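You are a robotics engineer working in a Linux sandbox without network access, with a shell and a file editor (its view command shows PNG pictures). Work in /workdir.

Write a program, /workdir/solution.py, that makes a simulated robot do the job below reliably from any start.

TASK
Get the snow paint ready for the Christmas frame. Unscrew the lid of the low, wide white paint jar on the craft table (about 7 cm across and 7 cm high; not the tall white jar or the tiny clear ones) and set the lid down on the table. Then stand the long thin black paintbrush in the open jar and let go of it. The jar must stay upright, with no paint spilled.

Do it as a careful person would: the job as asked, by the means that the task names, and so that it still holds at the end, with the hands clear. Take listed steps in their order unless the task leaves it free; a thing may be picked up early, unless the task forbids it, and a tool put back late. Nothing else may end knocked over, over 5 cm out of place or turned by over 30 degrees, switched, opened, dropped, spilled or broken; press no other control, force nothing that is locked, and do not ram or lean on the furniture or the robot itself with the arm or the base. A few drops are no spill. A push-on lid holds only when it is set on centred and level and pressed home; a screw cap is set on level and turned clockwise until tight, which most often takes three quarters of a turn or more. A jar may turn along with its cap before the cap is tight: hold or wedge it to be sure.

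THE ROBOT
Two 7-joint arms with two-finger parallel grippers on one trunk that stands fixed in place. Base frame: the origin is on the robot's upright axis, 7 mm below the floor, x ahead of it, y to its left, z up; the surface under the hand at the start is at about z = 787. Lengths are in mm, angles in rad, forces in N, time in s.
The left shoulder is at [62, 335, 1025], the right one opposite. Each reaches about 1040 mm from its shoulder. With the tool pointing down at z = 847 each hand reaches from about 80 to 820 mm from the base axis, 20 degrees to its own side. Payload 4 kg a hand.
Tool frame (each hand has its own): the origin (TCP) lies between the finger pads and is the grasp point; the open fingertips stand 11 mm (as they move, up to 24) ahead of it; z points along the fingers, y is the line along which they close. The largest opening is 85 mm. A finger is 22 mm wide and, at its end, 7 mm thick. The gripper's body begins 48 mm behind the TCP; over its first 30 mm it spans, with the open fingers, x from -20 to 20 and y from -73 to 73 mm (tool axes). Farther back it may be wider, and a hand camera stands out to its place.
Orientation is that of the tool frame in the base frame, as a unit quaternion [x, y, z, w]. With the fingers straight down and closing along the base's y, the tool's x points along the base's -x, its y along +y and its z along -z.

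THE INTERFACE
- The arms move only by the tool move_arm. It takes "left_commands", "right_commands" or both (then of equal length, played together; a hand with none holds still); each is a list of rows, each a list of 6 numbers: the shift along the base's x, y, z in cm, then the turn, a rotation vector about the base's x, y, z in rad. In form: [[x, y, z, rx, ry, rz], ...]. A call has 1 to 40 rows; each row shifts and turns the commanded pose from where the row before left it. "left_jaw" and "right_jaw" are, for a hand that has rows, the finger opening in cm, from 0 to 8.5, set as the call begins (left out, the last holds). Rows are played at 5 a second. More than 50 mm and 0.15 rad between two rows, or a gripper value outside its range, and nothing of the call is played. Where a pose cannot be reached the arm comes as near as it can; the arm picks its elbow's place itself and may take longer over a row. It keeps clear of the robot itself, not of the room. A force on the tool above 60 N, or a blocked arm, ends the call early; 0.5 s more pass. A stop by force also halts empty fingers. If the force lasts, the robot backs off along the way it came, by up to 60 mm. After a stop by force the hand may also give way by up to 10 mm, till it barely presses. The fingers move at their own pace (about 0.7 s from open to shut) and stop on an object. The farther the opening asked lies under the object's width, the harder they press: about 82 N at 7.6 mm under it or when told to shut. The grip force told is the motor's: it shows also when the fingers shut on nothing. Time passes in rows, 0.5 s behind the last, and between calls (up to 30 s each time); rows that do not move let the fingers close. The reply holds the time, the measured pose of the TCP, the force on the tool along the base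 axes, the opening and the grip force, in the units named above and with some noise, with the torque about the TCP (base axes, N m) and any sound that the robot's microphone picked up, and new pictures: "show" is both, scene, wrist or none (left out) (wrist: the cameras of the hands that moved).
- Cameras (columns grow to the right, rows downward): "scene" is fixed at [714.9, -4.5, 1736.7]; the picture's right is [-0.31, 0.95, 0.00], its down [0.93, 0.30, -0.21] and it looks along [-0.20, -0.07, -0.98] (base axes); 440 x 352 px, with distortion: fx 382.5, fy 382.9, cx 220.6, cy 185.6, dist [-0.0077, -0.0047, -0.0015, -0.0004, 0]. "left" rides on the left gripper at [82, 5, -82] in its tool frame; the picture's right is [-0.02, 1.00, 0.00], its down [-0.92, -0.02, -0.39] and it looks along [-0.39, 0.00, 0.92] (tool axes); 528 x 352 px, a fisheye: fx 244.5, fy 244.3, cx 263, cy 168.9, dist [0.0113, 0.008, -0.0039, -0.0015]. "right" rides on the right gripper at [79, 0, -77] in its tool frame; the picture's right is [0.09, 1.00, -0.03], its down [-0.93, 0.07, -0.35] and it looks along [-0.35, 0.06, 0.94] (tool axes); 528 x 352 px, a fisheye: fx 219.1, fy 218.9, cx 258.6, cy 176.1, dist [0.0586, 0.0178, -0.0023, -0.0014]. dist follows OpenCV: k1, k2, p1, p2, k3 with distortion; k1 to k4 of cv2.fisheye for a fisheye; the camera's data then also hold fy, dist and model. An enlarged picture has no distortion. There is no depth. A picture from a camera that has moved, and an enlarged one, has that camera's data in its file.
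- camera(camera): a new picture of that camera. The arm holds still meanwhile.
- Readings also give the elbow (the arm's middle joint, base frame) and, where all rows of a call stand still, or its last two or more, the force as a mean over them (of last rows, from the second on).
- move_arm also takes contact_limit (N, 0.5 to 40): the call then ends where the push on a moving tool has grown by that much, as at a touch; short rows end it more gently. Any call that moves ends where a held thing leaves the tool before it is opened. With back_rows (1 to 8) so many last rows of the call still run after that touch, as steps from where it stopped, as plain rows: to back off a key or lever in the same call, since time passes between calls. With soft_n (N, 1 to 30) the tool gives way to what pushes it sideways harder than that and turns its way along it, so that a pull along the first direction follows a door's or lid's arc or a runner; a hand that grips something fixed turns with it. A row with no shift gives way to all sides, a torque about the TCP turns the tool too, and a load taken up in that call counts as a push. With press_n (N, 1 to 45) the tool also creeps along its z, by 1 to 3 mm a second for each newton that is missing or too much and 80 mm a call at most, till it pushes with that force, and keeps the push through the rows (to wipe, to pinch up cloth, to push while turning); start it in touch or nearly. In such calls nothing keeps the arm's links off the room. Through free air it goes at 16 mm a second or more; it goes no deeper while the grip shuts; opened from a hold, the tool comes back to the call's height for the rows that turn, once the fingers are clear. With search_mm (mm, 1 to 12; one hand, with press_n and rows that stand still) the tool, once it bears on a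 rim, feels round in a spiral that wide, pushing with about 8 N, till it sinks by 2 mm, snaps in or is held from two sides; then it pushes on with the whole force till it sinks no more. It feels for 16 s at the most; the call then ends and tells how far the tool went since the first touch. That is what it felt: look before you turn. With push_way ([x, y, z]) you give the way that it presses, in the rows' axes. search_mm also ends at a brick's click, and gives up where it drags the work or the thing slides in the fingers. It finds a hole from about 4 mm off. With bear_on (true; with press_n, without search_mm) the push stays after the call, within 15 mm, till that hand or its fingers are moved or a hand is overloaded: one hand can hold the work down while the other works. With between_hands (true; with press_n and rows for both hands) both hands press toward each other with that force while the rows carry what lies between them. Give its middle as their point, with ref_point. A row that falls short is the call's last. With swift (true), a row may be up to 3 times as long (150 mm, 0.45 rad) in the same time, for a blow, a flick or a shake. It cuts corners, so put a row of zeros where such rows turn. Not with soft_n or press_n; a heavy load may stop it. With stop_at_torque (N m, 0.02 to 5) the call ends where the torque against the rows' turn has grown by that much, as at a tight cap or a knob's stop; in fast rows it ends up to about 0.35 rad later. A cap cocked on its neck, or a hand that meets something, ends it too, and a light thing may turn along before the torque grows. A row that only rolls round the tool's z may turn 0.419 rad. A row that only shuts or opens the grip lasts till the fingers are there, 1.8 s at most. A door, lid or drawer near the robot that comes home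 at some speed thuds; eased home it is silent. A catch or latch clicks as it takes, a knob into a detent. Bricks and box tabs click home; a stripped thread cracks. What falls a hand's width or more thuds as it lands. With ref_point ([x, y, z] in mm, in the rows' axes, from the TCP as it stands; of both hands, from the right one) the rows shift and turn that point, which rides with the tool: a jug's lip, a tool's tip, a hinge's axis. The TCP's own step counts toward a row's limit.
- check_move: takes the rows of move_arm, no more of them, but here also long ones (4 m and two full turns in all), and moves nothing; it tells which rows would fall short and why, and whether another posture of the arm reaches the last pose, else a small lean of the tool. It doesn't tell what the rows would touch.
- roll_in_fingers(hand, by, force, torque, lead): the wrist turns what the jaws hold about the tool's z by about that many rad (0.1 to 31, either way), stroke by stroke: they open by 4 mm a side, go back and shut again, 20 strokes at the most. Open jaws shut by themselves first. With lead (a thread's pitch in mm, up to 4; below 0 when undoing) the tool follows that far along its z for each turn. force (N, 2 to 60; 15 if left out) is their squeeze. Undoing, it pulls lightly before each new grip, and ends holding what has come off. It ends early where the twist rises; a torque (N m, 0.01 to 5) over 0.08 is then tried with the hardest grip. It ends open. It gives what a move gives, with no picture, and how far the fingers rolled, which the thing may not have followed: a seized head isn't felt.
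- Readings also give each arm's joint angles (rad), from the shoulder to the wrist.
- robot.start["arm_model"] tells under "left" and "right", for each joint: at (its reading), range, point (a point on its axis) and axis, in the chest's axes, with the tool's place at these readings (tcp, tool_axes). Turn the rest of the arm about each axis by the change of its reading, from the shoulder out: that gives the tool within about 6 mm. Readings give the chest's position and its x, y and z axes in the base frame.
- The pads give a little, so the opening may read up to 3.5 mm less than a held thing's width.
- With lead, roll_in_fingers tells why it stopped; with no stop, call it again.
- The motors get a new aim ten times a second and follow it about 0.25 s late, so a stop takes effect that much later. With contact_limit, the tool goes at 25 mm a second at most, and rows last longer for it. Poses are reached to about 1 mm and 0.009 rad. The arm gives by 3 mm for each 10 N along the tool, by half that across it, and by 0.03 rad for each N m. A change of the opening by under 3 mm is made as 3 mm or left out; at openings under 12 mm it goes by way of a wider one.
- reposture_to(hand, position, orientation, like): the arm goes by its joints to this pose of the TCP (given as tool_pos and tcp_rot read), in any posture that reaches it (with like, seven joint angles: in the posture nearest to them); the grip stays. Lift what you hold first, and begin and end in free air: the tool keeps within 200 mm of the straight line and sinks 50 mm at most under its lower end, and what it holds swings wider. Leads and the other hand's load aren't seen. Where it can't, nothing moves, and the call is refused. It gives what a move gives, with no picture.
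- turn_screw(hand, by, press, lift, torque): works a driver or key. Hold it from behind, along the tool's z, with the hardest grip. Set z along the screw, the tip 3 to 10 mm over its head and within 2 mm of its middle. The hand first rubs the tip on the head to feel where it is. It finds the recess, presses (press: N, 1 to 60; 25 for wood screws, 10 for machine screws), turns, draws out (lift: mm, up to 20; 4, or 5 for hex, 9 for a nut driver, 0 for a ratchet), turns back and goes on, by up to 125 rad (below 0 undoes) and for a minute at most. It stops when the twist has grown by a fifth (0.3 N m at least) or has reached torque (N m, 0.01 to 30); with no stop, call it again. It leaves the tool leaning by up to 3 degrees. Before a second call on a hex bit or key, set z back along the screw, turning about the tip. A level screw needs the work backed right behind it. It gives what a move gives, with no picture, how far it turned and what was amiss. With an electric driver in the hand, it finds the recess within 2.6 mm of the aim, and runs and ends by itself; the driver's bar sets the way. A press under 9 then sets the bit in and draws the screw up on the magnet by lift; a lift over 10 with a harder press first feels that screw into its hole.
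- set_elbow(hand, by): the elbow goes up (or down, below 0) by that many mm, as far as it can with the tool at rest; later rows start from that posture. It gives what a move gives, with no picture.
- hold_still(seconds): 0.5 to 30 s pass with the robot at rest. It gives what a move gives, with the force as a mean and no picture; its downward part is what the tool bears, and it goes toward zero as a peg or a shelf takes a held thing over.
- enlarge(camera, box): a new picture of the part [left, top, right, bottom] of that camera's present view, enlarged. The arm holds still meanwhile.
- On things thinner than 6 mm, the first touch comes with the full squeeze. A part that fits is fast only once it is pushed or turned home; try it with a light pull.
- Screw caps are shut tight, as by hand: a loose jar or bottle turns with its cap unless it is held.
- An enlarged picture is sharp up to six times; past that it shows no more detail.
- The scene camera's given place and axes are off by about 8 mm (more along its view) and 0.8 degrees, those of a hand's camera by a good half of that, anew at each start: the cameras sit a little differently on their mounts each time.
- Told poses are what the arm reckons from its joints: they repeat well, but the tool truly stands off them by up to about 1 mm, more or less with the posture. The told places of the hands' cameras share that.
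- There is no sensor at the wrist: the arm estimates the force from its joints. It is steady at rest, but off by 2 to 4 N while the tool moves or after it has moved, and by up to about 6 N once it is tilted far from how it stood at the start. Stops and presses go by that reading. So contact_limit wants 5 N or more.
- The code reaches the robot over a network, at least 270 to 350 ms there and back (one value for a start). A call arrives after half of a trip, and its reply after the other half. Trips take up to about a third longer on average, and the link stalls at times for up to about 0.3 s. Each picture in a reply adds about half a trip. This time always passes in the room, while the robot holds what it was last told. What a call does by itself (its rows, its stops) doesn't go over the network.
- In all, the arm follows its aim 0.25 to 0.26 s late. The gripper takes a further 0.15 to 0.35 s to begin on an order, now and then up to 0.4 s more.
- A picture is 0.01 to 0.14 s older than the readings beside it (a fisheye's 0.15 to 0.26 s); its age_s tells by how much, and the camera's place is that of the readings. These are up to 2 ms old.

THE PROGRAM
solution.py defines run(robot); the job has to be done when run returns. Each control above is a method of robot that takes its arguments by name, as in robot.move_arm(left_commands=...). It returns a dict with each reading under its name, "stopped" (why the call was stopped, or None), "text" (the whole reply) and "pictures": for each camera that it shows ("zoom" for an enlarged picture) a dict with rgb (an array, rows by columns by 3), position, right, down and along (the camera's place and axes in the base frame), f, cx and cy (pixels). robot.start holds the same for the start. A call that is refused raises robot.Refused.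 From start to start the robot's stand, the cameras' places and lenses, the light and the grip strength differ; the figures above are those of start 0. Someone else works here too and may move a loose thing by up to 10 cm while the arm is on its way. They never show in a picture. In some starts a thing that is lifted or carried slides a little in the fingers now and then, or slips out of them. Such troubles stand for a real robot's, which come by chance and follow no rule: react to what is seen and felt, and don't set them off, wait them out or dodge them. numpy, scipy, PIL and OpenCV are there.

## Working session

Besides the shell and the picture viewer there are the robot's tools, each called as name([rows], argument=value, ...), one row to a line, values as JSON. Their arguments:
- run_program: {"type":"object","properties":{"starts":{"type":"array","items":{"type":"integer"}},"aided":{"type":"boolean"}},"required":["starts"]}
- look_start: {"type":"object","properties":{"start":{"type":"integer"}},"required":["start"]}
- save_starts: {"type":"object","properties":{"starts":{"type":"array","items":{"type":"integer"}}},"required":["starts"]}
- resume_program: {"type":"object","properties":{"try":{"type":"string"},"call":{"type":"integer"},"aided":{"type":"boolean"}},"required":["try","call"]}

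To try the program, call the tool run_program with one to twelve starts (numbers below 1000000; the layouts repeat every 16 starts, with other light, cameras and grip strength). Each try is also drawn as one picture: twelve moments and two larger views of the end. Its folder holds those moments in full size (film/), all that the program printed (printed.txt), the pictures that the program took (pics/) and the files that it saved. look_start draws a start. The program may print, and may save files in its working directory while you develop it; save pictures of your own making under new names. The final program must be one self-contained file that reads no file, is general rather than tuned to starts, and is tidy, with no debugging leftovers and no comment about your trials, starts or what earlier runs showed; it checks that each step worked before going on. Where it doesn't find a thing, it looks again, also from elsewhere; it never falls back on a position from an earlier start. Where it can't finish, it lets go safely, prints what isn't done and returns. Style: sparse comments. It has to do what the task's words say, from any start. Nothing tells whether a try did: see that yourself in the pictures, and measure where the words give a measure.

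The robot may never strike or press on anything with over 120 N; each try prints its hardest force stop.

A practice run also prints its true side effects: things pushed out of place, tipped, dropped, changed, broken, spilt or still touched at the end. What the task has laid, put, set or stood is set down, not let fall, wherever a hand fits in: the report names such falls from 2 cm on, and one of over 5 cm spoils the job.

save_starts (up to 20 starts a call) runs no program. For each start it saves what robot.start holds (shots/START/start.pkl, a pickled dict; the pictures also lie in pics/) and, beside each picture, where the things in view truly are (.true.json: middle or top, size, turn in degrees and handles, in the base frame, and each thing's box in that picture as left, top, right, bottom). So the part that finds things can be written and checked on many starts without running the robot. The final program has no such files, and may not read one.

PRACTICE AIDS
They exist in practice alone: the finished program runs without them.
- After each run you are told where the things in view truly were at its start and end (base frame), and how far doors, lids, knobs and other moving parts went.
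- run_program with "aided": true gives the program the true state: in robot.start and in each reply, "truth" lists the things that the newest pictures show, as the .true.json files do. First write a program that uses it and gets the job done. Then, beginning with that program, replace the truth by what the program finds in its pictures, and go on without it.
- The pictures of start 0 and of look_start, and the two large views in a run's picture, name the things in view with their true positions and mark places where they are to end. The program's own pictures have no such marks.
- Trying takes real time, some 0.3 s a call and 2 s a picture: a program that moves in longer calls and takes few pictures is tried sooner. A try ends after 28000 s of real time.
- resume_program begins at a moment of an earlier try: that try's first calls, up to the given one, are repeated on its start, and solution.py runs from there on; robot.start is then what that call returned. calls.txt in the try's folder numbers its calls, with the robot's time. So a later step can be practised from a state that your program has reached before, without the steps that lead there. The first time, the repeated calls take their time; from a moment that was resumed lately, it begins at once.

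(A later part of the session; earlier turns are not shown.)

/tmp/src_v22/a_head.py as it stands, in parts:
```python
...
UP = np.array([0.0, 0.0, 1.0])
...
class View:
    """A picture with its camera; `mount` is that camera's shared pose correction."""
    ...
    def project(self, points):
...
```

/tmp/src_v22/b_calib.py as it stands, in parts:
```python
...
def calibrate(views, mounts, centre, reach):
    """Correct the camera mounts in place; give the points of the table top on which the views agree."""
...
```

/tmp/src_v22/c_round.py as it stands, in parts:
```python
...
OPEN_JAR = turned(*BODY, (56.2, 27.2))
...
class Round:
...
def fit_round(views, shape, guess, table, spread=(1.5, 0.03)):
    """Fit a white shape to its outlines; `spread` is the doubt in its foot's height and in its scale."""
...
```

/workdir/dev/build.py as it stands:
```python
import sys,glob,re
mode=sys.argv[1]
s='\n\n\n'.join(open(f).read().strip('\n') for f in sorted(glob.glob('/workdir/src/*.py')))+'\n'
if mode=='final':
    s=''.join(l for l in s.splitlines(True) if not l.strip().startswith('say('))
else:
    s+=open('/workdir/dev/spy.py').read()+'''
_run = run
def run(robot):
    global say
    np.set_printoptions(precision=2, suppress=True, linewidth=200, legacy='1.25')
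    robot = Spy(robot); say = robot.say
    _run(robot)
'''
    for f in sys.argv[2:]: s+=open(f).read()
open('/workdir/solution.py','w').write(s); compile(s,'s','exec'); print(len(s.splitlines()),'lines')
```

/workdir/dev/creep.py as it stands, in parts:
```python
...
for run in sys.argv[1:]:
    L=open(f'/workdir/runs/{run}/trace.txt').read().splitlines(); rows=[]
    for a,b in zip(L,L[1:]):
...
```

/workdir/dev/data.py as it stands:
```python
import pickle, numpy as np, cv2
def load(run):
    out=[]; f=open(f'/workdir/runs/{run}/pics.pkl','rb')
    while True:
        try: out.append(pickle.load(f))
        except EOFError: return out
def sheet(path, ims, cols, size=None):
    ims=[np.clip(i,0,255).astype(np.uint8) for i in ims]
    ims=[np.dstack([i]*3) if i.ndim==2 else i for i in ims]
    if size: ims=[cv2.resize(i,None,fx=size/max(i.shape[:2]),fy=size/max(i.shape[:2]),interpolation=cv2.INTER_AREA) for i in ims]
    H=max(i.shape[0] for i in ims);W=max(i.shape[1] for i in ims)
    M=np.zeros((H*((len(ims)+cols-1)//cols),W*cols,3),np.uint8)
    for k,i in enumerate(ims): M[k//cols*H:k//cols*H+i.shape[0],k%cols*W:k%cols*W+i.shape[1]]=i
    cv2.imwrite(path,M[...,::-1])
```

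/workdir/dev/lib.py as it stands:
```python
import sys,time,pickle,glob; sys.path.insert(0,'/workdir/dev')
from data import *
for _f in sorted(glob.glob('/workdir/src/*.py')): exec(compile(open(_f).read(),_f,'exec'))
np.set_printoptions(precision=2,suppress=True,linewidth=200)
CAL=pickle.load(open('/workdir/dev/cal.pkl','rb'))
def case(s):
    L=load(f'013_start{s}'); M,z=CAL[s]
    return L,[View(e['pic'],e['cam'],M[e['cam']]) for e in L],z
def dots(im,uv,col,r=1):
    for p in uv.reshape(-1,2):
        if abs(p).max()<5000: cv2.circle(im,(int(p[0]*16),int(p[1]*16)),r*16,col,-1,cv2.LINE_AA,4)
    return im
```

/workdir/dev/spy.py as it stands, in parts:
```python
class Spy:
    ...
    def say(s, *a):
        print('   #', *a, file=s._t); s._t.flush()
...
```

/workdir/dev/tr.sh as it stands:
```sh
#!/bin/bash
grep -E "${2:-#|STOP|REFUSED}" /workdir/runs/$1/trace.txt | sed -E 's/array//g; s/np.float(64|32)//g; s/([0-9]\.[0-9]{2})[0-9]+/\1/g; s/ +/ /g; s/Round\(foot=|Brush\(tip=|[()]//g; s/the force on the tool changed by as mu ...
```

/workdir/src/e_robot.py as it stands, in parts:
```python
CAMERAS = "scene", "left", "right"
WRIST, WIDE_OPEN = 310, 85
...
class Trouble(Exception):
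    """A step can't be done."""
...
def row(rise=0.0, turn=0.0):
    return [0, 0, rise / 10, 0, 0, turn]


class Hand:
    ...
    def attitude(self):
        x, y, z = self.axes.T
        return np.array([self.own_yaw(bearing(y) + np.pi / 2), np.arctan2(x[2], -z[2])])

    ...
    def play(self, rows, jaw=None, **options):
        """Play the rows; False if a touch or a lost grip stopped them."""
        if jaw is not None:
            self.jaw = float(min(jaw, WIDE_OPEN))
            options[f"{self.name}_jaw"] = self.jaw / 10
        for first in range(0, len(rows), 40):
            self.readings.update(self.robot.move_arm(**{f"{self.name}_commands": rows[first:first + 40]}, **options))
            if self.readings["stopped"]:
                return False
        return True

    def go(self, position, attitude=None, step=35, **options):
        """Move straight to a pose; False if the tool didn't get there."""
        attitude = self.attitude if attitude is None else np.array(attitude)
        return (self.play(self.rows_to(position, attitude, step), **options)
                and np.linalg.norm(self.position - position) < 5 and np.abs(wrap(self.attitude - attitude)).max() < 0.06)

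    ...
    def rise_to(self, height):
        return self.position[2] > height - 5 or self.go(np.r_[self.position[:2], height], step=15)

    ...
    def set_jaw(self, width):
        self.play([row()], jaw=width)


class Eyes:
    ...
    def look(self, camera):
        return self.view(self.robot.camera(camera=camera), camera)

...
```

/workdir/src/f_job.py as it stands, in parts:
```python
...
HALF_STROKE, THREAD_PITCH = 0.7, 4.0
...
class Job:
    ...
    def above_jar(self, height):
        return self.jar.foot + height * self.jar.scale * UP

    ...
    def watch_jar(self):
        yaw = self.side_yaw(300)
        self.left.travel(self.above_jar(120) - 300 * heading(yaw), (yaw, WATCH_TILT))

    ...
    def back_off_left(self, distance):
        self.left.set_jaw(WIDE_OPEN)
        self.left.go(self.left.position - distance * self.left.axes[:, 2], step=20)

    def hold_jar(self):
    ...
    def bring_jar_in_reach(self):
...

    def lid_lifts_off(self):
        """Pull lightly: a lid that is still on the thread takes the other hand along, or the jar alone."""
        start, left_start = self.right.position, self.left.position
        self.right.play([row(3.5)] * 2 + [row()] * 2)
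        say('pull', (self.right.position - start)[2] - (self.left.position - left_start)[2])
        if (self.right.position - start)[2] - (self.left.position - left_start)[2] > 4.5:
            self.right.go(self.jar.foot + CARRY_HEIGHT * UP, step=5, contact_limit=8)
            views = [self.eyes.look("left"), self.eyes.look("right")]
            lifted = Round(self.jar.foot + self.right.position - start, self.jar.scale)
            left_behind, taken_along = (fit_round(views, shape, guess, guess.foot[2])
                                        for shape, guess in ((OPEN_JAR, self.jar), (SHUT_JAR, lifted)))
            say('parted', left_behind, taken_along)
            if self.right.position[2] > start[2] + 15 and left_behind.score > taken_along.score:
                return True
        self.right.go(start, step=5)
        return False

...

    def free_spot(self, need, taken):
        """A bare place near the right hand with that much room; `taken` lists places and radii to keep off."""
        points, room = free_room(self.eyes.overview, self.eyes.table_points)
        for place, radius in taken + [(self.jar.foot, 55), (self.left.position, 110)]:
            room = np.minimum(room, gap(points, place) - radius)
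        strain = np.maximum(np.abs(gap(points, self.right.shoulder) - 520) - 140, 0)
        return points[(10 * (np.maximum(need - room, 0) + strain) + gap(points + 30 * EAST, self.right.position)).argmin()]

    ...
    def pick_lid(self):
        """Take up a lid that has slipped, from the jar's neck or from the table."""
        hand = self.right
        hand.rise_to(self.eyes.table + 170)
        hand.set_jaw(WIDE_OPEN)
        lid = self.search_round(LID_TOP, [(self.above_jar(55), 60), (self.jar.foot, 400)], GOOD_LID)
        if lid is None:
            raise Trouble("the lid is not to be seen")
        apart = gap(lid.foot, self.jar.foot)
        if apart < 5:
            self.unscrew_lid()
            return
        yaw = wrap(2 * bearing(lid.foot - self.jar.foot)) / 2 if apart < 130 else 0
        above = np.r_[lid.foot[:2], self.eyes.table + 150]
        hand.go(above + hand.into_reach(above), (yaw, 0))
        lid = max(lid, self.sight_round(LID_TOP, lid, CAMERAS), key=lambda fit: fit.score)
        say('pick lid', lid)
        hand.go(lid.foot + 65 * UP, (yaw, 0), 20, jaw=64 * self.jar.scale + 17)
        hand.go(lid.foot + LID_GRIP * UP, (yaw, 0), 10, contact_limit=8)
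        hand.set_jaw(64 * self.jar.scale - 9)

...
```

View /workdir/v/a.png

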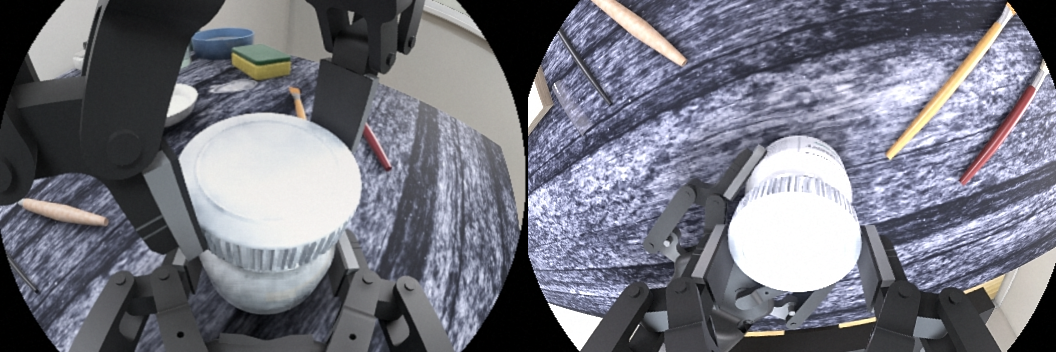

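```bash
cd /workdir && dev/tr.sh 026_start9 '#|move_arm|TRUTH' | sed -n '/^41 /,$p' | sed -E 's/ q\[[^]]*\]//; s/move_arm //; s/TRUTH snow paint//' | cut -c1-110 | head -24; cat > dev/snap.py <<'E'
def _run(robot):
    robot.camera(camera='left'); robot.camera(camera='right')
E
python3 dev/build.py dev dev/snap.py
```

```text
41 t=95.8 R [640.5,-107.7,866.2] F[-0.9,-1.4,0.0] Mz-0.12 o63.6 g72.0
  jar lid [641.0, -108.0, 850.0] -36.0 0 [841.0, 858.0]
 # parted [ 639.69, -107.77, 771.26], scale=1.00, score=0.49 [ 640.89, -108.13, 788.42], scale=1.02, score=0.6
44 t=98.9 R [639.4,-107.0,850.7] F[3.7,-1.6,0.9] Mz0.03 o63.6 g72.5
  jar lid [640.0, -107.0, 834.0] -36.0 0 [826.0, 842.0]
45 t=102.3 R [638.9,-106.4,850.4] F[-0.2,-1.4,1.1] Mz-0.13 o76.4 g0.1
46 t=106.5 R [656.5,-118.7,854.2] F[-1.3,-0.9,0.1] Mz-0.03 o54.4 g0.1 STOP stopped in row 11 right hand: the h
  jar [628.0, -108.0, 801.0] -77.0 2 [771.0, 830.0]
  jar lid [627.0, -108.0, 834.0] -37.0 2 [825.0, 844.0]
47 t=107.7 R [656.2,-117.3,855.3] F[-1.2,-0.4,0.6] Mz0.01 o85.2 g0.0
48 t=109.7 R [656.3,-117.4,940.6] F[0.5,0.2,-0.6] Mz0.02 o85.2 g0.2
49 t=111.1 L [624.0,-102.1,801.9] F[-2.3,1.1,0.4] Mz0.4 o85.2 g0.0
50 t=113.2 L [551.3,-13.3,836.6] F[-2.5,0.2,-2.1] Mz0.35 o85.2 g0.0
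51 t=114.5 R [656.4,-117.9,960.8] F[0.6,0.3,0.0] Mz-0.18 o85.2 g0.1
52 t=117.2 R [449.2,-300.0,1030.9] F[0.8,-0.4,2.1] Mz-0.08 o85.2 g0.1
980 lines
```

resume_program(try="023_start1", call=37, aided=true)

```text
start 1: the program ran to its end; ended at 88 s after 2 calls; force stops 0; side effects: gel jar is still touched; gel jar/cap is still touched; picture: runs/027_start1/film.png
truly, at the start (base frame, mm): snow paint jar middle [565.0, -51.0, 799.0], turned -100.0 degrees; fine paintbrush middle [749.0, 135.0, 774.0], turned 25.0 degrees; snow paint jar lid middle [565.0, -51.0, 829.0], turned -100.0 degrees; soft dusting brush middle [587.0, -210.0, 776.0], turned -79.0 degrees; flat paintbrush middle [650.0, -226.0, 775.0], turned -88.0 degrees; clear wrapper middle [685.0, 154.0, 776.0], its own corners [[651.0, 157.0, 771.0], [660.0, 133.0, 771.0], [718.0, 158.0, 771.0], [713.0, 173.0, 771.0]], 72% lying open
truly, at the end (base frame, mm): snow paint jar middle [565.0, -52.0, 814.0], turned -101.0 degrees; fine paintbrush middle [749.0, 135.0, 774.0], turned 25.0 degrees; snow paint jar lid middle [565.0, -51.0, 848.0], turned -140.0 degrees; small sorting dish middle [709.0, -59.0, 784.0], turned -39.0 degrees; soft dusting brush middle [587.0, -210.0, 776.0], turned -79.0 degrees; paste spatula middle [777.0, 80.0, 778.0], turned -144.0 degrees; flat paintbrush middle [650.0, -226.0, 775.0], turned -88.0 degrees; clear wrapper middle [685.0, 154.0, 776.0], its own corners [[651.0, 157.0, 771.0], [660.0, 133.0, 771.0], [718.0, 158.0, 771.0], [713.0, 173.0, 771.0]], 72% lying open; sponge middle [778.0, -340.0, 787.0]; craft glue tube middle [920.0, 62.0, 780.0], turned 93.0 degrees; brush water jar middle [923.0, -219.0, 816.0], turned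 -88.0 degrees; holly leaf middle [922.0, 126.0, 773.0], turned -88.0 degrees; Christmas frame middle [800.0, 309.0, 785.0], turned -84.0 degrees
```

```bash
cd /workdir && dev/tr.sh 026_start9 'move_arm' | sed -n '/^3[5-9] /,/^47 /p' | sed -E 's/move_arm //; s/ F\[.* o/ o/; s/STOP.*/STOP/' | cut -c1-110; grep -E '^ *4[456]\b' runs/026_start9/calls.txt | cut -c1-200; dev/tr.sh 026_start4 'move_arm' | sed -n '/^41 /,/^52 /p' | sed -E 's/move_arm //; s/ F\[.* o/ o/; s/STOP.*/STOP/' | cut -c1-110
```

```text
35 t=82.6 R [639.8,-106.8,846.5] o64.0 g72.8 q[0.2,0.9,-0.3,1.1,0.2,1.2,-0.7]
36 t=84.2 R [639.8,-107.1,850.3] o64.0 g72.6 q[0.2,0.9,-0.3,1.1,0.2,1.2,-0.7]
37 t=85.2 R [639.9,-106.9,848.5] o64.0 g72.1 q[0.2,0.9,-0.3,1.1,0.2,1.2,-0.7]
38 t=89.2 R [639.7,-106.4,849.4] o76.4 g0.1 q[0.4,0.9,0.1,1.1,-0.1,1.2,-1.9]
39 t=93.0 R [639.5,-106.8,850.4] o63.6 g72.3 q[0.3,0.9,-0.3,1.1,0.2,1.2,-0.7]
40 t=94.6 R [640.1,-106.3,857.3] o63.6 g72.3 q[0.3,0.9,-0.3,1.1,0.2,1.2,-0.7]
41 t=95.8 R [640.5,-107.7,866.2] o63.6 g72.0 q[0.3,0.9,-0.3,1.0,0.2,1.2,-0.7]
44 t=98.9 R [639.4,-107.0,850.7] o63.6 g72.5 q[0.3,0.9,-0.2,1.1,0.2,1.2,-0.7]
45 t=102.3 R [638.9,-106.4,850.4] o76.4 g0.1 q[0.4,0.9,0.1,1.1,-0.1,1.2,-1.9]
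46 t=106.5 R [656.5,-118.7,854.2] one
47 t=107.7 R [656.2,-117.3,855.3] o85.2 g0.0 q[0.3,0.9,-0.2,1.1,0.2,1.1,-0.7]
44 98.9 s move_arm
45 102.3 s move_arm
46 106.5 s move_arm
41 t=97.5 R [611.4,-129.8,884.6] o65.1 g60.2 q[0.1,0.8,-0.4,1.2,0.3,1.2,-0.8]
44 t=100.7 R [611.2,-130.0,866.9] o65.1 g60.2 q[0.1,0.9,-0.4,1.2,0.4,1.1,-0.8]
45 t=104.4 R [611.2,-129.9,866.4] o75.5 g0.1 q[0.3,0.8,-0.1,1.2,0.1,1.1,-2.1]
46 t=108.0 R [610.6,-127.5,866.8] o65.1 g58.9 q[0.1,0.9,-0.4,1.2,0.3,1.1,-0.9]
47 t=109.7 R [611.0,-130.3,874.2] o65.1 g59.0 q[0.1,0.8,-0.4,1.2,0.3,1.2,-0.8]
48 t=111.0 R [611.6,-130.2,884.5] o65.1 g58.9 q[0.1,0.8,-0.5,1.2,0.4,1.2,-0.8]
51 t=114.4 R [610.5,-127.1,866.9] o65.1 g59.3 q[0.1,0.9,-0.4,1.2,0.4,1.1,-0.8]
52 t=117.9 R [610.8,-127.5,866.6] o75.5 g0.1 q[0.3,0.8,-0.1,1.2,0.1,1.1,-2.1]
```

```bash
cd /workdir && grep -h '^46 ' runs/026_start9/trace.txt | cut -c100-400; for s in 4 6; do echo == $s; dev/tr.sh 026_start$s 'move_arm|TRUTH' | grep -B11 -A2 -m1 'the held' | sed -E 's/ q\[[^]]*\]//; s/move_arm //; s/TRUTH snow paint//; s/STOP stopped in//' | cut -c1-90; done
```

```text
.2,1.1,-0.7] STOP stopped in row 11 (right hand): the held thing left the tool; the commanded pose is now the measured one
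== 4
46 t=108.0 R [610.6,-127.5,866.8] F[-0.2,4.8,-0.9] Mz-2.39 o65.1 g58.9
  jar [610.0, -127.0, 817.0] -24.0 0 [789.0, 846.0]
  jar lid [610.0, -127.0, 851.0] 19.0 0 [843.0, 860.0]
47 t=109.7 R [611.0,-130.3,874.2] F[-0.5,0.6,0.2] Mz-0.14 o65.1 g59.0
  jar [610.0, -126.0, 817.0] -28.0 0 [789.0, 846.0]
  jar lid [611.0, -130.0, 859.0] 23.0 0 [850.0, 867.0]
48 t=111.0 R [611.6,-130.2,884.5] F[0.2,0.0,-1.6] Mz-0.02 o65.1 g58.9
  jar lid [611.0, -130.0, 869.0] 23.0 0 [861.0, 877.0]
51 t=114.4 R [610.5,-127.1,866.9] F[-2.4,0.6,2.2] Mz-0.11 o65.1 g59.3
  jar lid [610.0, -127.0, 851.0] 23.0 1 [843.0, 860.0]
52 t=117.9 R [610.8,-127.5,866.6] F[0.2,-0.9,-0.7] Mz0.02 o75.5 g0.1
53 t=121.6 R [626.3,-141.5,870.6] F[1.0,0.2,-0.2] Mz0.08 o54.8 g0.0  row 10 right hand: th
  jar [601.0, -122.0, 818.0] -26.0 1 [788.0, 847.0]
  jar lid [601.0, -122.0, 851.0] 25.0 1 [843.0, 860.0]
== 6
```

```bash
cd /workdir && cat > dev/t_part.py <<'E'
from lib import *
import re
def calib(run):
    L=load(run); M={c:np.zeros(6) for c in CAMERAS}; V=[View(e['pic'],e['cam'],M[e['cam']]) for e in L]
    t=open(f'/workdir/runs/{run}/trace.txt').read(); z=float(re.search(r'# table (\S+)',t)[1]); n=int(re.findall(r'(\d+) camera[^\n]*\n   # table',t)[0])
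    for r in (40,10): calibrate(V[:3],M,np.array([600,0,z]),r)
    for r in (16,6): calibrate(V[:3]+[v for v,e in zip(V,L) if e['n'] in (n-1,n)],M,np.array([600,0,z]),r)
    m=re.findall(r'# jar Round\(foot=array\((\[[^]]*\])\), scale=([\d.]+)',t[:t.index('# pull')])[-1]
    return L,V,M,t,Round(np.array(eval(m[0])),float(m[1]))
def show(tag,vs,jar):
    f=[fit_round(vs,OPEN_JAR,jar,jar.foot[2]+h) for h in (0,16)]
    print(tag,[(round(a.score,2),(a.foot-jar.foot).round(1).tolist()) for a in f])
for s in (1,4,6,9,11,30):
    L,V,M,t,jar=calib(f'026_start{s}'); n=int(re.findall(r'(\d+) camera[^\n]*right[^\n]*\n   # parted',t)[0])
    show(s,[v for v,e in zip(V,L) if e['n'] in (n-1,n)],jar)
L,V,M,t,jar=calib('023_start1')
show('along',[View(e['pic'],e['cam'],M[e['cam']]) for e in load('027_start1')[-2:]],jar)
E
cd dev && python3 t_part.py
```

```text
1 [(np.float64(0.5), [0.2, -0.9, -0.0]), (np.float64(0.3), [0.0, -1.1, 15.9])]
4 [(np.float64(0.48), [-0.1, -0.8, 0.0]), (np.float64(0.26), [0.4, -0.3, 15.7])]
6 [(np.float64(0.46), [0.0, -0.4, 0.2]), (np.float64(0.26), [0.6, -0.1, 16.1])]
9 [(np.float64(0.5), [-0.3, -0.6, 0.0]), (np.float64(0.31), [-0.9, -0.3, 16.1])]
11 [(np.float64(0.47), [-0.3, -0.9, 0.1]), (np.float64(0.3), [-0.7, -0.2, 16.0])]
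30 [(np.float64(0.5), [-0.6, -1.1, -0.1]), (np.float64(0.33), [-1.4, -0.9, 15.9])]
along [(np.float64(0.27), [-0.6, -2.1, 1.1]), (np.float64(0.31), [-0.7, -2.5, 22.5])]
```

```bash
cd /workdir && python3 - <<'E'
s=open('src/f_job.py').read()
def rep(a,b,cnt=1):
    global s
    assert s.count(a)>=1,a
    s=s.replace(a,b,cnt)
def between(a,b,new):
    global s
    i=s.index(a); j=s.index(b,i)
    s=s[:i]+new+s[j:]
between('    def lid_lifts_off','    def free_spot','''    def jar_stayed_down(self):
        views = [self.eyes.look("left"), self.eyes.look("right")]
        down, lifted = (fit_round(views, OPEN_JAR, self.jar, self.jar.foot[2] + rise) for rise in (0, 16))
        say('parted', down.score, lifted.score)
        return down.score > lifted.score + 0.06

    def lid_lifts_off(self):
        """Pull lightly: a lid that is still on the thread takes the other hand along, or the jar alone."""
        start, left_start = self.right.position, self.left.position
        self.right.play([row(3.5)] * 2 + [row()] * 2)
        parted = (self.right.position - start - self.left.position + left_start)[2]
        say('pull', parted)
        if parted > 4.5 and self.right.go(start + 18 * UP, step=5, contact_limit=12) and self.jar_stayed_down():
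            return True
        self.right.go(start, step=5)
        return False

    def turn_lid(self, loose):
        """Turn the lid stroke by stroke until it comes away; a loose one is first tried as it is."""
        hand, width, turn = self.right, 64 * self.jar.scale, HALF_STROKE / 5
        self.rest_pose = self.above_jar(66) + 6 * UP, (self.left.attitude[0] - HALF_STROKE, 0)
        hand.go(self.above_jar(105), self.rest_pose[1], jaw=width + 15)
        if not hand.go(*self.rest_pose, 10, contact_limit=10):
            return False
        hand.set_jaw(width - 9)
        if loose and self.lid_lifts_off():
            return True
        for _ in range(9):
            hand.play([row()] + [row(THREAD_PITCH * turn / (2 * np.pi), turn)] * 10, jaw=width - 9)
            if not (hand.holds and self.left.holds):
                break
            if self.lid_lifts_off():
                return True
            hand.play([row()] + [row(0, -turn)] * 10, jaw=width + 12)
        return False

    def unscrew_lid(self, loose=False):
        for attempt in range(4):
            self.hold_jar()
            self.bring_jar_in_reach()
            off = self.turn_lid(loose or attempt > 0)
            if not off:
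                self.right.set_jaw(WIDE_OPEN)
                self.right.rise_to(self.eyes.table + 170)
            self.back_off_left(85)
            if off:
                self.watch_jar()
                return
        raise Trouble("the lid doesn't come off")

''')
rep("            self.unscrew_lid()\n","            self.unscrew_lid(loose=True)\n")
open('src/f_job.py','w').write(s)
E
python3 dev/build.py dev
```

```text
987 lines
```

run_program(starts=[1,4,9,30], aided=true)

```text
start 1: the program ran to its end; ended at 915 s after 746 calls; force stops 0; side effects: none; picture: runs/028_start1/film.png
truly, at the start (base frame, mm): snow paint jar middle [565.0, -51.0, 799.0], turned -100.0 degrees; fine paintbrush middle [749.0, 135.0, 774.0], turned 25.0 degrees; snow paint jar lid middle [565.0, -51.0, 829.0], turned -100.0 degrees; soft dusting brush middle [587.0, -210.0, 776.0], turned -79.0 degrees; flat paintbrush middle [650.0, -226.0, 775.0], turned -88.0 degrees; clear wrapper middle [685.0, 154.0, 776.0], its own corners [[651.0, 157.0, 771.0], [660.0, 133.0, 771.0], [718.0, 158.0, 771.0], [713.0, 173.0, 771.0]], 72% lying open
truly, at the end (base frame, mm): snow paint jar middle [561.0, -85.0, 799.0], turned -95.0 degrees; fine paintbrush middle [472.0, -125.0, 803.0], turned 24.0 degrees; snow paint jar lid middle [451.0, -21.0, 778.0], turned -69.0 degrees; clear wrapper middle [685.0, 154.0, 776.0], its own corners [[651.0, 157.0, 771.0], [660.0, 133.0, 771.0], [718.0, 158.0, 771.0], [713.0, 173.0, 771.0]], 72% lying open; soft dusting brush middle [587.0, -210.0, 776.0], turned -79.0 degrees; fox card middle [599.0, 470.0, 771.0], turned -4.0 degrees; flat paintbrush middle [650.0, -226.0, 775.0], turned -88.0 degrees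; paste spatula middle [777.0, 80.0, 778.0], turned -144.0 degrees; frosted paper sprig middle [690.0, 484.0, 771.0], turned 48.0 degrees; Christmas frame middle [800.0, 309.0, 785.0], turned -84.0 degrees; paper deer cutout middle [714.0, 466.0, 771.0], turned 26.0 degrees; small sorting dish middle [709.0, -59.0, 784.0], turned -39.0 degrees; sponge middle [778.0, -340.0, 787.0]; paper hat cutout middle [659.0, 560.0, 771.0], turned 104.0 degrees; paper leaf middle [738.0, 512.0, 771.0], turned -33.0 degrees; paper baubles cutout middle [711.0, 541.0, 772.0], turned -128.0 degrees
Not done: stand the brush in the jar (the brush doesn't stay in the fingers or in the jar).

start 4: the program ran to its end; ended at 221 s after 126 calls; force stops 0; side effects: none; picture: runs/028_start4/film.png
truly, at the start (base frame, mm): snow paint jar middle [613.0, -130.0, 817.0], turned -94.0 degrees; fine paintbrush middle [803.0, 41.0, 792.0], turned 22.0 degrees; snow paint jar lid middle [613.0, -130.0, 847.0], turned -94.0 degrees; soft dusting brush middle [622.0, -334.0, 794.0], turned -51.0 degrees; flat paintbrush middle [667.0, -277.0, 793.0], turned -54.0 degrees; clear wrapper middle [740.0, 63.0, 794.0], its own corners [[706.0, 68.0, 789.0], [713.0, 43.0, 789.0], [773.0, 66.0, 789.0], [769.0, 80.0, 789.0]], 72% lying open
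truly, at the end (base frame, mm): snow paint jar middle [613.0, -131.0, 817.0], turned -95.0 degrees; fine paintbrush middle [584.0, -147.0, 861.0], turned 26.0 degrees; snow paint jar lid middle [545.0, -354.0, 797.0], turned -62.0 degrees; clear wrapper middle [740.0, 63.0, 794.0], its own corners [[706.0, 68.0, 789.0], [713.0, 43.0, 789.0], [773.0, 66.0, 789.0], [769.0, 80.0, 789.0]], 72% lying open; soft dusting brush middle [622.0, -334.0, 794.0], turned -51.0 degrees; flat paintbrush middle [667.0, -277.0, 793.0], turned -54.0 degrees; paste spatula middle [828.0, -16.0, 796.0], turned -147.0 degrees; Christmas frame middle [862.0, 212.0, 803.0], turned -87.0 degrees; sponge middle [813.0, -395.0, 805.0]; small sorting dish middle [810.0, -199.0, 802.0], turned -98.0 degrees
Done: the lid lies on the table and the brush stands in the jar.

start 9: the program ran to its end; ended at 212 s after 126 calls; force stops 0; side effects: none; picture: runs/028_start9/film.png
truly, at the start (base frame, mm): snow paint jar middle [640.0, -107.0, 800.0], turned -77.0 degrees; fine paintbrush middle [793.0, 138.0, 775.0], turned 29.0 degrees; snow paint jar lid middle [640.0, -107.0, 830.0], turned -77.0 degrees; soft dusting brush middle [715.0, -279.0, 777.0], turned -77.0 degrees; flat paintbrush middle [752.0, -227.0, 776.0], turned -75.0 degrees; clear wrapper middle [727.0, 153.0, 777.0], its own corners [[693.0, 153.0, 772.0], [703.0, 130.0, 772.0], [759.0, 159.0, 772.0], [754.0, 173.0, 772.0]], 72% lying open
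truly, at the end (base frame, mm): snow paint jar middle [640.0, -108.0, 800.0], turned -78.0 degrees; fine paintbrush middle [607.0, -122.0, 844.0], turned 24.0 degrees; snow paint jar lid middle [531.0, -66.0, 779.0], turned -39.0 degrees; clear wrapper middle [727.0, 153.0, 777.0], its own corners [[693.0, 153.0, 772.0], [703.0, 130.0, 772.0], [759.0, 159.0, 772.0], [754.0, 173.0, 772.0]], 72% lying open; paste spatula middle [823.0, 84.0, 779.0], turned -141.0 degrees; fox card middle [643.0, 421.0, 772.0], turned -78.0 degrees; soft dusting brush middle [715.0, -279.0, 777.0], turned -77.0 degrees; Christmas frame middle [832.0, 315.0, 786.0], turned -80.0 degrees; flat paintbrush middle [752.0, -227.0, 776.0], turned -75.0 degrees; paper deer cutout middle [735.0, 466.0, 772.0], turned 29.0 degrees; frosted paper sprig middle [711.0, 482.0, 772.0], turned 51.0 degrees; small sorting dish middle [848.0, -75.0, 785.0], turned -113.0 degrees; paper leaf middle [764.0, 487.0, 772.0], turned -123.0 degrees
Done: the lid lies on the table and the brush stands in the jar.

start 30: the program ran to its end; ended at 211 s after 126 calls; force stops 0; side effects: none; picture: runs/028_start30/film.png
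truly, at the start (base frame, mm): snow paint jar middle [621.0, -170.0, 804.0], turned -88.0 degrees; fine paintbrush middle [803.0, 22.0, 779.0], turned 19.0 degrees; snow paint jar lid middle [621.0, -170.0, 834.0], turned -88.0 degrees; soft dusting brush middle [624.0, -372.0, 781.0], turned -88.0 degrees; flat paintbrush middle [714.0, -349.0, 780.0], turned -97.0 degrees; clear wrapper middle [741.0, 47.0, 781.0], its own corners [[707.0, 53.0, 776.0], [713.0, 29.0, 776.0], [774.0, 48.0, 776.0], [770.0, 63.0, 776.0]], 72% lying open; small sorting dish middle [821.0, -237.0, 788.0], turned -79.0 degrees; sponge middle [788.0, -458.0, 792.0]
truly, at the end (base frame, mm): snow paint jar middle [622.0, -171.0, 804.0], turned -88.0 degrees; fine paintbrush middle [592.0, -185.0, 848.0], turned 26.0 degrees; snow paint jar lid middle [509.0, -127.0, 784.0], turned -42.0 degrees; clear wrapper middle [741.0, 47.0, 781.0], its own corners [[707.0, 53.0, 776.0], [713.0, 29.0, 776.0], [774.0, 48.0, 776.0], [770.0, 63.0, 776.0]], 72% lying open; soft dusting brush middle [624.0, -372.0, 781.0], turned -88.0 degrees; paste spatula middle [824.0, -36.0, 783.0], turned -150.0 degrees; flat paintbrush middle [714.0, -349.0, 780.0], turned -97.0 degrees; Christmas frame middle [871.0, 189.0, 790.0], turned -90.0 degrees; fox card middle [736.0, 403.0, 776.0], turned 102.0 degrees; frosted paper sprig middle [779.0, 374.0, 776.0], turned 42.0 degrees; paper deer cutout middle [801.0, 354.0, 777.0], turned 20.0 degrees; sponge middle [788.0, -458.0, 792.0]
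Done: the lid lies on the table and the brush stands in the jar.
```

```bash
cd /workdir && dev/tr.sh 028_start1 '#|STOP|TRUTH|REFUSED|move_arm' | sed -n '/# grasp/,$p' | sed -E 's/ q\[[^]]*\]//; s/move_arm //; s/TRUTH (snow paint|fine paint)//; s/ F\[.*Mz[^ ]*//; s/STOP stopped in//; s/, scale=[0-9.]*//' | cut -c1-125 | head -44; grep -h 'put down' runs/028_start4/trace.txt
```

```text
 # grasp 94, 0, 42 None
92 t=165.4 R [691.0,108.2,894.5] o65.6 g0.1
 # over brush [829. , 173.08, 773.6 ], way=[0.91, 0.42, 0. ], score=0.36
95 t=168.7 R [717.9,119.6,840.4] o65.6 g0.1
 # over brush [829.46, 173.29, 773.6 ], way=[0.91, 0.42, 0. ], score=0.29
97 t=172.1 R [736.7,130.9,825.7] o24.4 g0.1
98 t=173.9 R [737.3,130.1,803.3] o24.4 g0.1
99 t=176.2 R [737.3,130.7,795.6] o24.4 g0.0  row 8 right hand: touch
100 t=177.2 R [737.7,130.6,795.6] o24.4 g0.1
101 t=178.8 R [738.4,129.4,795.8] o6.4 g35.7
102 t=180.6 R [737.3,130.2,862.0] o6.4 g35.7
 brush [749.0, 136.0, 839.0] 25.0 9 [835.0, 843.0]
103 t=183.9 R [460.3,-2.0,868.7] o6.4 g36.0
 brush [472.0, 4.0, 845.0] 26.0 9 [838.0, 852.0]
104 t=185.5 R [472.3,-94.3,868.3] o6.4 g36.0
 brush [484.0, -89.0, 845.0] 25.0 9 [838.0, 852.0]
 # jar [564.32, -52.43, 770.06], score=0.90
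 # held [565.17, -50.01, 840. ], way=[ 0.9 , 0.43, -0.01], score=0.21 [57.41, 0. , 89.95], way=[0.73, 0. , 0.68], score=0.21
111 t=192.3 R [508.2,-77.8,893.7] o0.0 g30.3  row 6 right hand: the held thing left the tool; the commanded pose is now the m
 brush [474.0, -87.0, 804.0] 27.0 83 [769.0, 838.0]
 # still [564.28, -53.16, 769.39], score=0.92 [-37.25 -16.39 21.86]
116 t=195.9 R [508.1,-77.7,960.7] o0.0 g29.7
 # jar [564.1 , -52.8 , 769.63], score=0.91
 # stands 0.14
124 t=203.8 R [449.9,-299.9,1030.8] o0.0 g29.9
 # brush scene [531.39, -51.56, 773.6 ], way=[0.88, 0.48, 0. ], score=0.18 [531.52, -49.69, 773.6 ], way=[0.87, 0.49, 0. ], s
 # slope [543.99, -42.73, 835.77], way=[0.82, 0.46, 0.36], score=0.50
 # grasp 94, 0, 0 [ 456.56, -309.81, 794.2 ], [0.44, 0. ]
133 t=214.3 R [445.9,-97.6,924.7] o64.8 g0.0
 # over brush [547.19, -50.9 , 835.31], way=[0.83, 0.42, 0.36], score=0.48
136 t=216.8 R [459.3,-96.3,869.6] o64.8 g0.0
 # over brush [547.6 , -50.69, 835.49], way=[0.83, 0.42, 0.36], score=0.43
138 t=219.3 R [471.3,-89.3,855.1] o23.6 g0.0
139 t=221.0 R [470.8,-89.2,833.1] o23.6 g0.0
140 t=223.4 R [471.2,-89.1,818.1] o23.6 g0.1
141 t=224.3 R [471.6,-89.3,814.1] o23.6 g0.1
142 t=225.9 R [471.4,-89.3,814.1] o6.0 g35.0
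143 t=227.5 R [470.7,-89.8,866.4] o6.0 g35.1
 brush [474.0, -88.0, 855.0] 27.0 83 [820.0, 890.0]
144 t=230.1 R [456.8,-308.5,866.0] o6.0 g35.6
 brush [432.0, -320.0, 832.0] 25.0 82 [770.0, 895.0]
145 t=233.3 R [456.9,-309.3,808.9] o6.0 g35.3
 brush [427.0, -323.0, 788.0] 25.0 80 [769.0, 807.0]
146 t=236.1 R [456.5,-310.1,794.8] o6.0 g36.1  row 10 right hand: touch
   # put down [ 544.42 -352.91  809.31] [ 543.8 -353.7  810.3] True
```

```bash
cd /workdir && dev/tr.sh 028_start1 '# grasp|# still|# slope|# put|left the tool|TRUTH|REFUSED|^14[67] |# held' | sed -n '/^146/,$p' | sed -E 's/ q\[[^]]*\]//; s/move_arm //; s/TRUTH (snow paint|fine paint)//; s/ F\[.*Mz[^ ]*//; s/STOP stopped in//; s/, scale=[0-9.]*//; s/right hand: the held.*/LOST/' | cut -c1-95 | head -46
```

```text
146 t=236.1 R [456.5,-310.1,794.8] o6.0 g36.1  row 10 right hand: touch
 brush [426.0, -324.0, 777.0] 25.0 80 [769.0, 784.0]
 # put down [ 456.56 -309.81 794.2 ] [ 456.5 -310.1 794.8] True
147 t=237.5 R [456.5,-310.1,794.8] o22.0 g0.0
 brush [426.0, -324.0, 774.0] 25.0 81 [770.0, 777.0]
 # grasp 94, 0, 0 [ 456.56, -309.81, 794.2 ], [0.44, 0. ]
 brush [425.0, -323.0, 841.0] 24.0 82 [838.0, 845.0]
 brush [453.0, -311.0, 841.0] 26.0 82 [837.0, 844.0]
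 brush [453.0, -312.0, 788.0] 25.0 82 [784.0, 792.0]
 brush [453.0, -312.0, 774.0] 25.0 82 [770.0, 777.0]
 # put down [ 456.56 -309.81 794.2 ] [ 457. -310.5 794.3] True
 # grasp 94, 0, 30 None
 brush [453.0, -312.0, 838.0] 25.0 82 [834.0, 842.0]
 brush [485.0, -90.0, 841.0] 25.0 81 [837.0, 845.0]
 # held [564.81, -53.1 , 840.39], way=[0.9 , 0.43, 0.02], score=0.26 [71.22, 0. , 70.05], way=[
 brush [508.0, -79.0, 870.0] 25.0 83 [810.0, 929.0]
 # still [564.04, -52.84, 769.58], score=0.91 [-32.19 -15.56 29. ]
207 t=321.7 R [492.8,-86.9,877.9] o0.0 g28.5  row 4 LOST
 brush [477.0, -95.0, 803.0] 31.0 31 [768.0, 838.0]
 # slope [543.18, -44.45, 835.95], way=[0.78, 0.52, 0.36], score=0.53
 # grasp 94, 0, 0 [ 456.56, -309.81, 794.2 ], [0.44, 0. ]
 brush [476.0, -94.0, 853.0] 31.0 32 [818.0, 888.0]
 brush [455.0, -310.0, 852.0] 26.0 25 [846.0, 858.0]
 brush [455.0, -311.0, 796.0] 25.0 25 [791.0, 802.0]
 brush [456.0, -310.0, 781.0] 25.0 25 [776.0, 786.0]
 # put down [ 456.56 -309.81 794.2 ] [ 456.4 -310.5 794.7] True
 brush [456.0, -311.0, 774.0] 25.0 27 [769.0, 778.0]
 # grasp 94, 0, 30 None
 brush [455.0, -310.0, 838.0] 25.0 27 [833.0, 842.0]
261 t=401.0 R [461.7,-206.9,862.7] o0.0 g27.8  row 5 LOST
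 brush [462.0, -259.0, 774.0] 25.0 26 [769.0, 778.0]
 # grasp 94, 0, 30 None
 brush [461.0, -258.0, 839.0] 25.0 24 [834.0, 844.0]
 brush [485.0, -91.0, 842.0] 26.0 24 [837.0, 847.0]
 # held [564.63, -52.55, 840.62], way=[0.9 , 0.43, 0.02], score=0.29 [70.18, -0. , 70.29], way=
 brush [510.0, -80.0, 870.0] 25.0 45 [810.0, 931.0]
 # still [563.89, -53.05, 769.56], score=0.90 [-30.84 -16.52 27.39]
 brush [484.0, -90.0, 846.0] 25.0 25 [841.0, 851.0]
 # held [563.34, -52.62, 843.39], way=[ 0.9 , 0.43, -0.01], score=0.30 [69.52, 0. , 69.44], way
 brush [508.0, -79.0, 869.0] 25.0 45 [810.0, 929.0]
 # still [563.95, -52.99, 769.57], score=0.91 [-32.4 -14.9 28.63]
 brush [510.0, -80.0, 871.0] 25.0 46 [810.0, 931.0]
 brush [485.0, -90.0, 842.0] 25.0 25 [838.0, 846.0]
 # held [565.25, -52.54, 840.43], way=[0.9 , 0.43, 0.01], score=0.33 [70.12, -0. , 70.39], way=
 brush [509.0, -79.0, 870.0] 25.0 45 [810.0, 930.0]
 # still [564.04, -52.9 , 769.56], score=0.92 [-32.06 -15.05 28.13]
```

```bash
cd /workdir && f(){ sed -E 's/move_arm //; s/ F\[.*Mz[^ ]*//; s/STOP stopped in//; s/ g[0-9.]+//' | cut -c1-120; }; grep -E '^(102|103|104|111|19[0-9]|20[0-7]) move' runs/028_start1/trace.txt | f; for s in 4 9 30; do echo $s; grep -E '^(10[2-9]|11[0-2]) move' runs/028_start$s/trace.txt | f; done
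```

```text
102 t=180.6 R [737.3,130.2,862.0] o6.4 q[0.5,1.0,-0.3,1.1,0.9,0.4,-0.9]
103 t=183.9 R [460.3,-2.0,868.7] o6.4 q[1.5,0.7,1.0,2.3,0.7,-0.4,-1.2]
104 t=185.5 R [472.3,-94.3,868.3] o6.4 q[1.3,0.7,1.1,2.4,0.8,-0.7,-1.0]
111 t=192.3 R [508.2,-77.8,893.7] o0.0 q[0.4,0.5,-0.1,1.7,0.1,0.8,-0.2]  row 6 (right hand): the held thing left the too
190 t=302.9 R [445.1,-315.1,796.6] o24.0 q[2.2,-0.9,2.1,2.5,2.4,0.5,-1.7]  row 7 (right hand): the force on the tool cha
191 t=303.9 R [445.2,-315.2,796.6] o24.4 q[2.2,-0.9,2.1,2.5,2.4,0.5,-1.7]
192 t=305.6 R [445.3,-315.2,796.8] o6.4 q[2.2,-0.9,2.1,2.5,2.4,0.5,-1.7]
193 t=308.2 R [445.4,-315.4,861.5] o6.4 q[2.1,-0.5,2.2,2.5,2.2,0.1,-1.5]
194 t=311.5 R [477.2,-94.3,865.0] o6.4 q[2.9,-0.6,2.1,2.2,1.7,0.6,-1.7]
201 t=317.5 R [516.6,-75.6,894.7] o6.4 q[3.1,-1.2,1.6,1.3,1.1,1.7,-0.8]
206 t=320.3 R [517.0,-75.6,894.6] o6.4 q[3.1,-1.2,1.6,1.3,1.1,1.7,-0.8]
207 t=321.7 R [492.8,-86.9,877.9] o0.0 q[2.8,-1.1,1.6,1.9,1.4,1.3,-1.2]  row 4 (right hand): the held thing left the too
4
102 t=190.5 R [791.4,36.2,879.4] o6.3 q[0.3,1.0,-0.3,1.1,0.8,0.4,-0.7]
103 t=193.9 R [516.7,-98.3,886.3] o6.3 q[1.0,0.5,0.7,2.3,0.7,-0.4,-0.8]
104 t=195.6 R [520.7,-175.4,885.3] o6.3 q[0.7,0.5,0.6,2.4,0.9,-0.6,-0.7]
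111 t=203.8 R [575.2,-150.9,923.1] o6.3 q[0.3,0.8,-0.2,1.1,0.1,1.4,0.0]
112 t=206.6 R [593.2,-142.5,885.1] o6.3 q[0.3,0.9,-0.1,1.1,0.1,1.4,0.0]
9
102 t=182.5 R [781.4,133.5,861.7] o6.4 q[0.5,1.1,-0.3,0.9,0.6,0.5,-0.5]
103 t=185.9 R [509.2,-17.8,869.8] o6.4 q[1.1,0.6,0.6,2.2,0.5,-0.4,-0.7]
104 t=187.9 R [551.8,-155.1,869.1] o6.4 q[0.6,0.5,0.5,2.3,0.9,-0.6,-0.7]
111 t=195.2 R [604.3,-130.5,907.6] o6.4 q[0.7,1.0,0.8,1.0,2.6,-1.6,-2.7]
112 t=198.1 R [621.1,-118.2,868.5] o6.4 q[0.6,1.0,0.8,0.9,2.6,-1.5,-2.7]  row 9 (right hand): the force on the tool chan
30
102 t=183.1 R [789.3,18.1,868.0] o6.3 q[0.3,1.0,-0.3,1.2,0.9,0.4,-0.9]
103 t=186.7 R [512.0,-114.9,873.5] o6.3 q[1.0,0.6,0.7,2.4,0.7,-0.6,-0.8]
104 t=188.5 R [527.7,-215.6,872.2] o6.3 q[0.6,0.6,0.8,2.4,1.0,-0.8,-0.7]
111 t=195.5 R [582.3,-190.5,911.2] o6.3 q[0.7,0.9,1.0,1.2,2.5,-1.5,-2.5]
112 t=198.1 R [601.3,-180.8,874.0] o6.3 q[0.7,1.0,1.0,1.1,2.5,-1.5,-2.5]
```

```bash
cd /workdir && python3 - <<'E'
import json,glob,collections,numpy as np
T=collections.defaultdict(list)
for d in glob.glob('shots/*'):
    things={}
    for f in glob.glob(d+'/pics/*.true.json'):
        j=json.load(open(f)); j=j if isinstance(j,list) else j.get('things',j)
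        for o in j: things[o['name']]=o
    jar=things['snow paint jar']; z=jar['foot_top_z'][0]
    for n,o in things.items():
        if 'foot_top_z' in o and o['foot_top_z'][1]-z>45: T[n].append([*(np.array(o['centre'][:2])-jar['centre'][:2]),o['foot_top_z'][1]-z])
for n,v in T.items(): v=np.array(v); print(n,len(v),v.min(0).round(),v.max(0).round())
E
```

```text
snow paint jar 20 [ 0.  0. 57.] [ 0.  0. 57.]
snow paint jar lid 20 [ 0.  0. 66.] [ 0.  0. 67.]
```

```bash
cd /workdir && python3 - <<'E'
from PIL import Image
im=Image.open('runs/028_start9/film.png'); print(im.size)
w,h=im.size; im.crop((0,int(h*0.56),w,h)).resize((1200,int(1200/w*h*0.44))).save('v/a.png')
E
```

```text
(1280, 1000)
```

View /workdir/v/a.png

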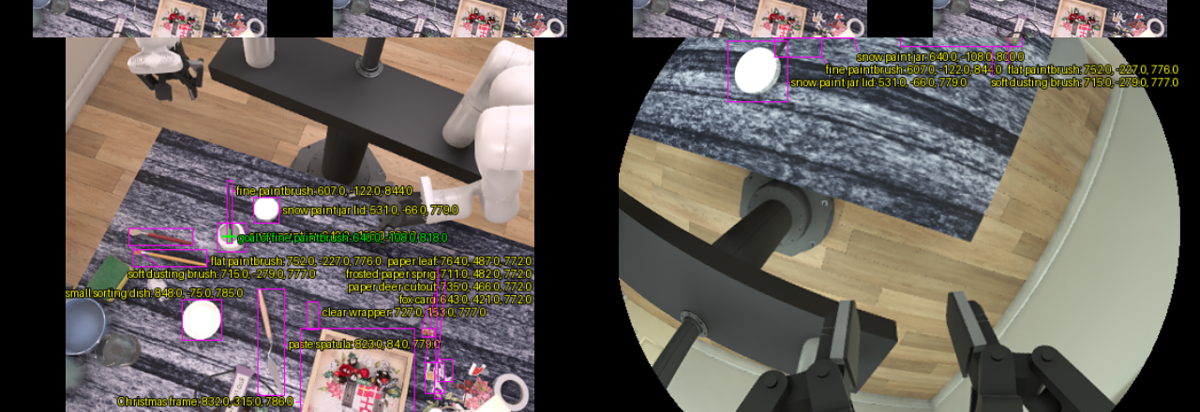

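```bash
cd /workdir && cat > /tmp/m.py <<'E'
import sys; sys.path.insert(0,'/workdir/dev')
from lib import *
S=[(pickle.load(open(f,'rb')),f) for f in glob.glob('/workdir/shots/*/start.pkl')]
S.sort(key=lambda s:-s[0]['left_tool_pos'][1]); ims=[]
for st,f in S[:1]:
    v=View(st['pictures']['left'],'left',np.zeros(6)); im=v.rgb.astype(np.uint8).copy(); print(f,st['left_tool_pos'])
    P=np.array([[x,y,780.] for x in (450,550,650) for y in (300,500,700,900)]); ims.append(cv2.resize(dots(im,v.project(P),(255,0,0),2),None,fx=1.5,fy=1.5))
sheet('/workdir/v/a.png',ims,1)
E
python3 /tmp/m.py
```

```text
/workdir/shots/17/start.pkl [490.0, 234.4, 1047.0]
```

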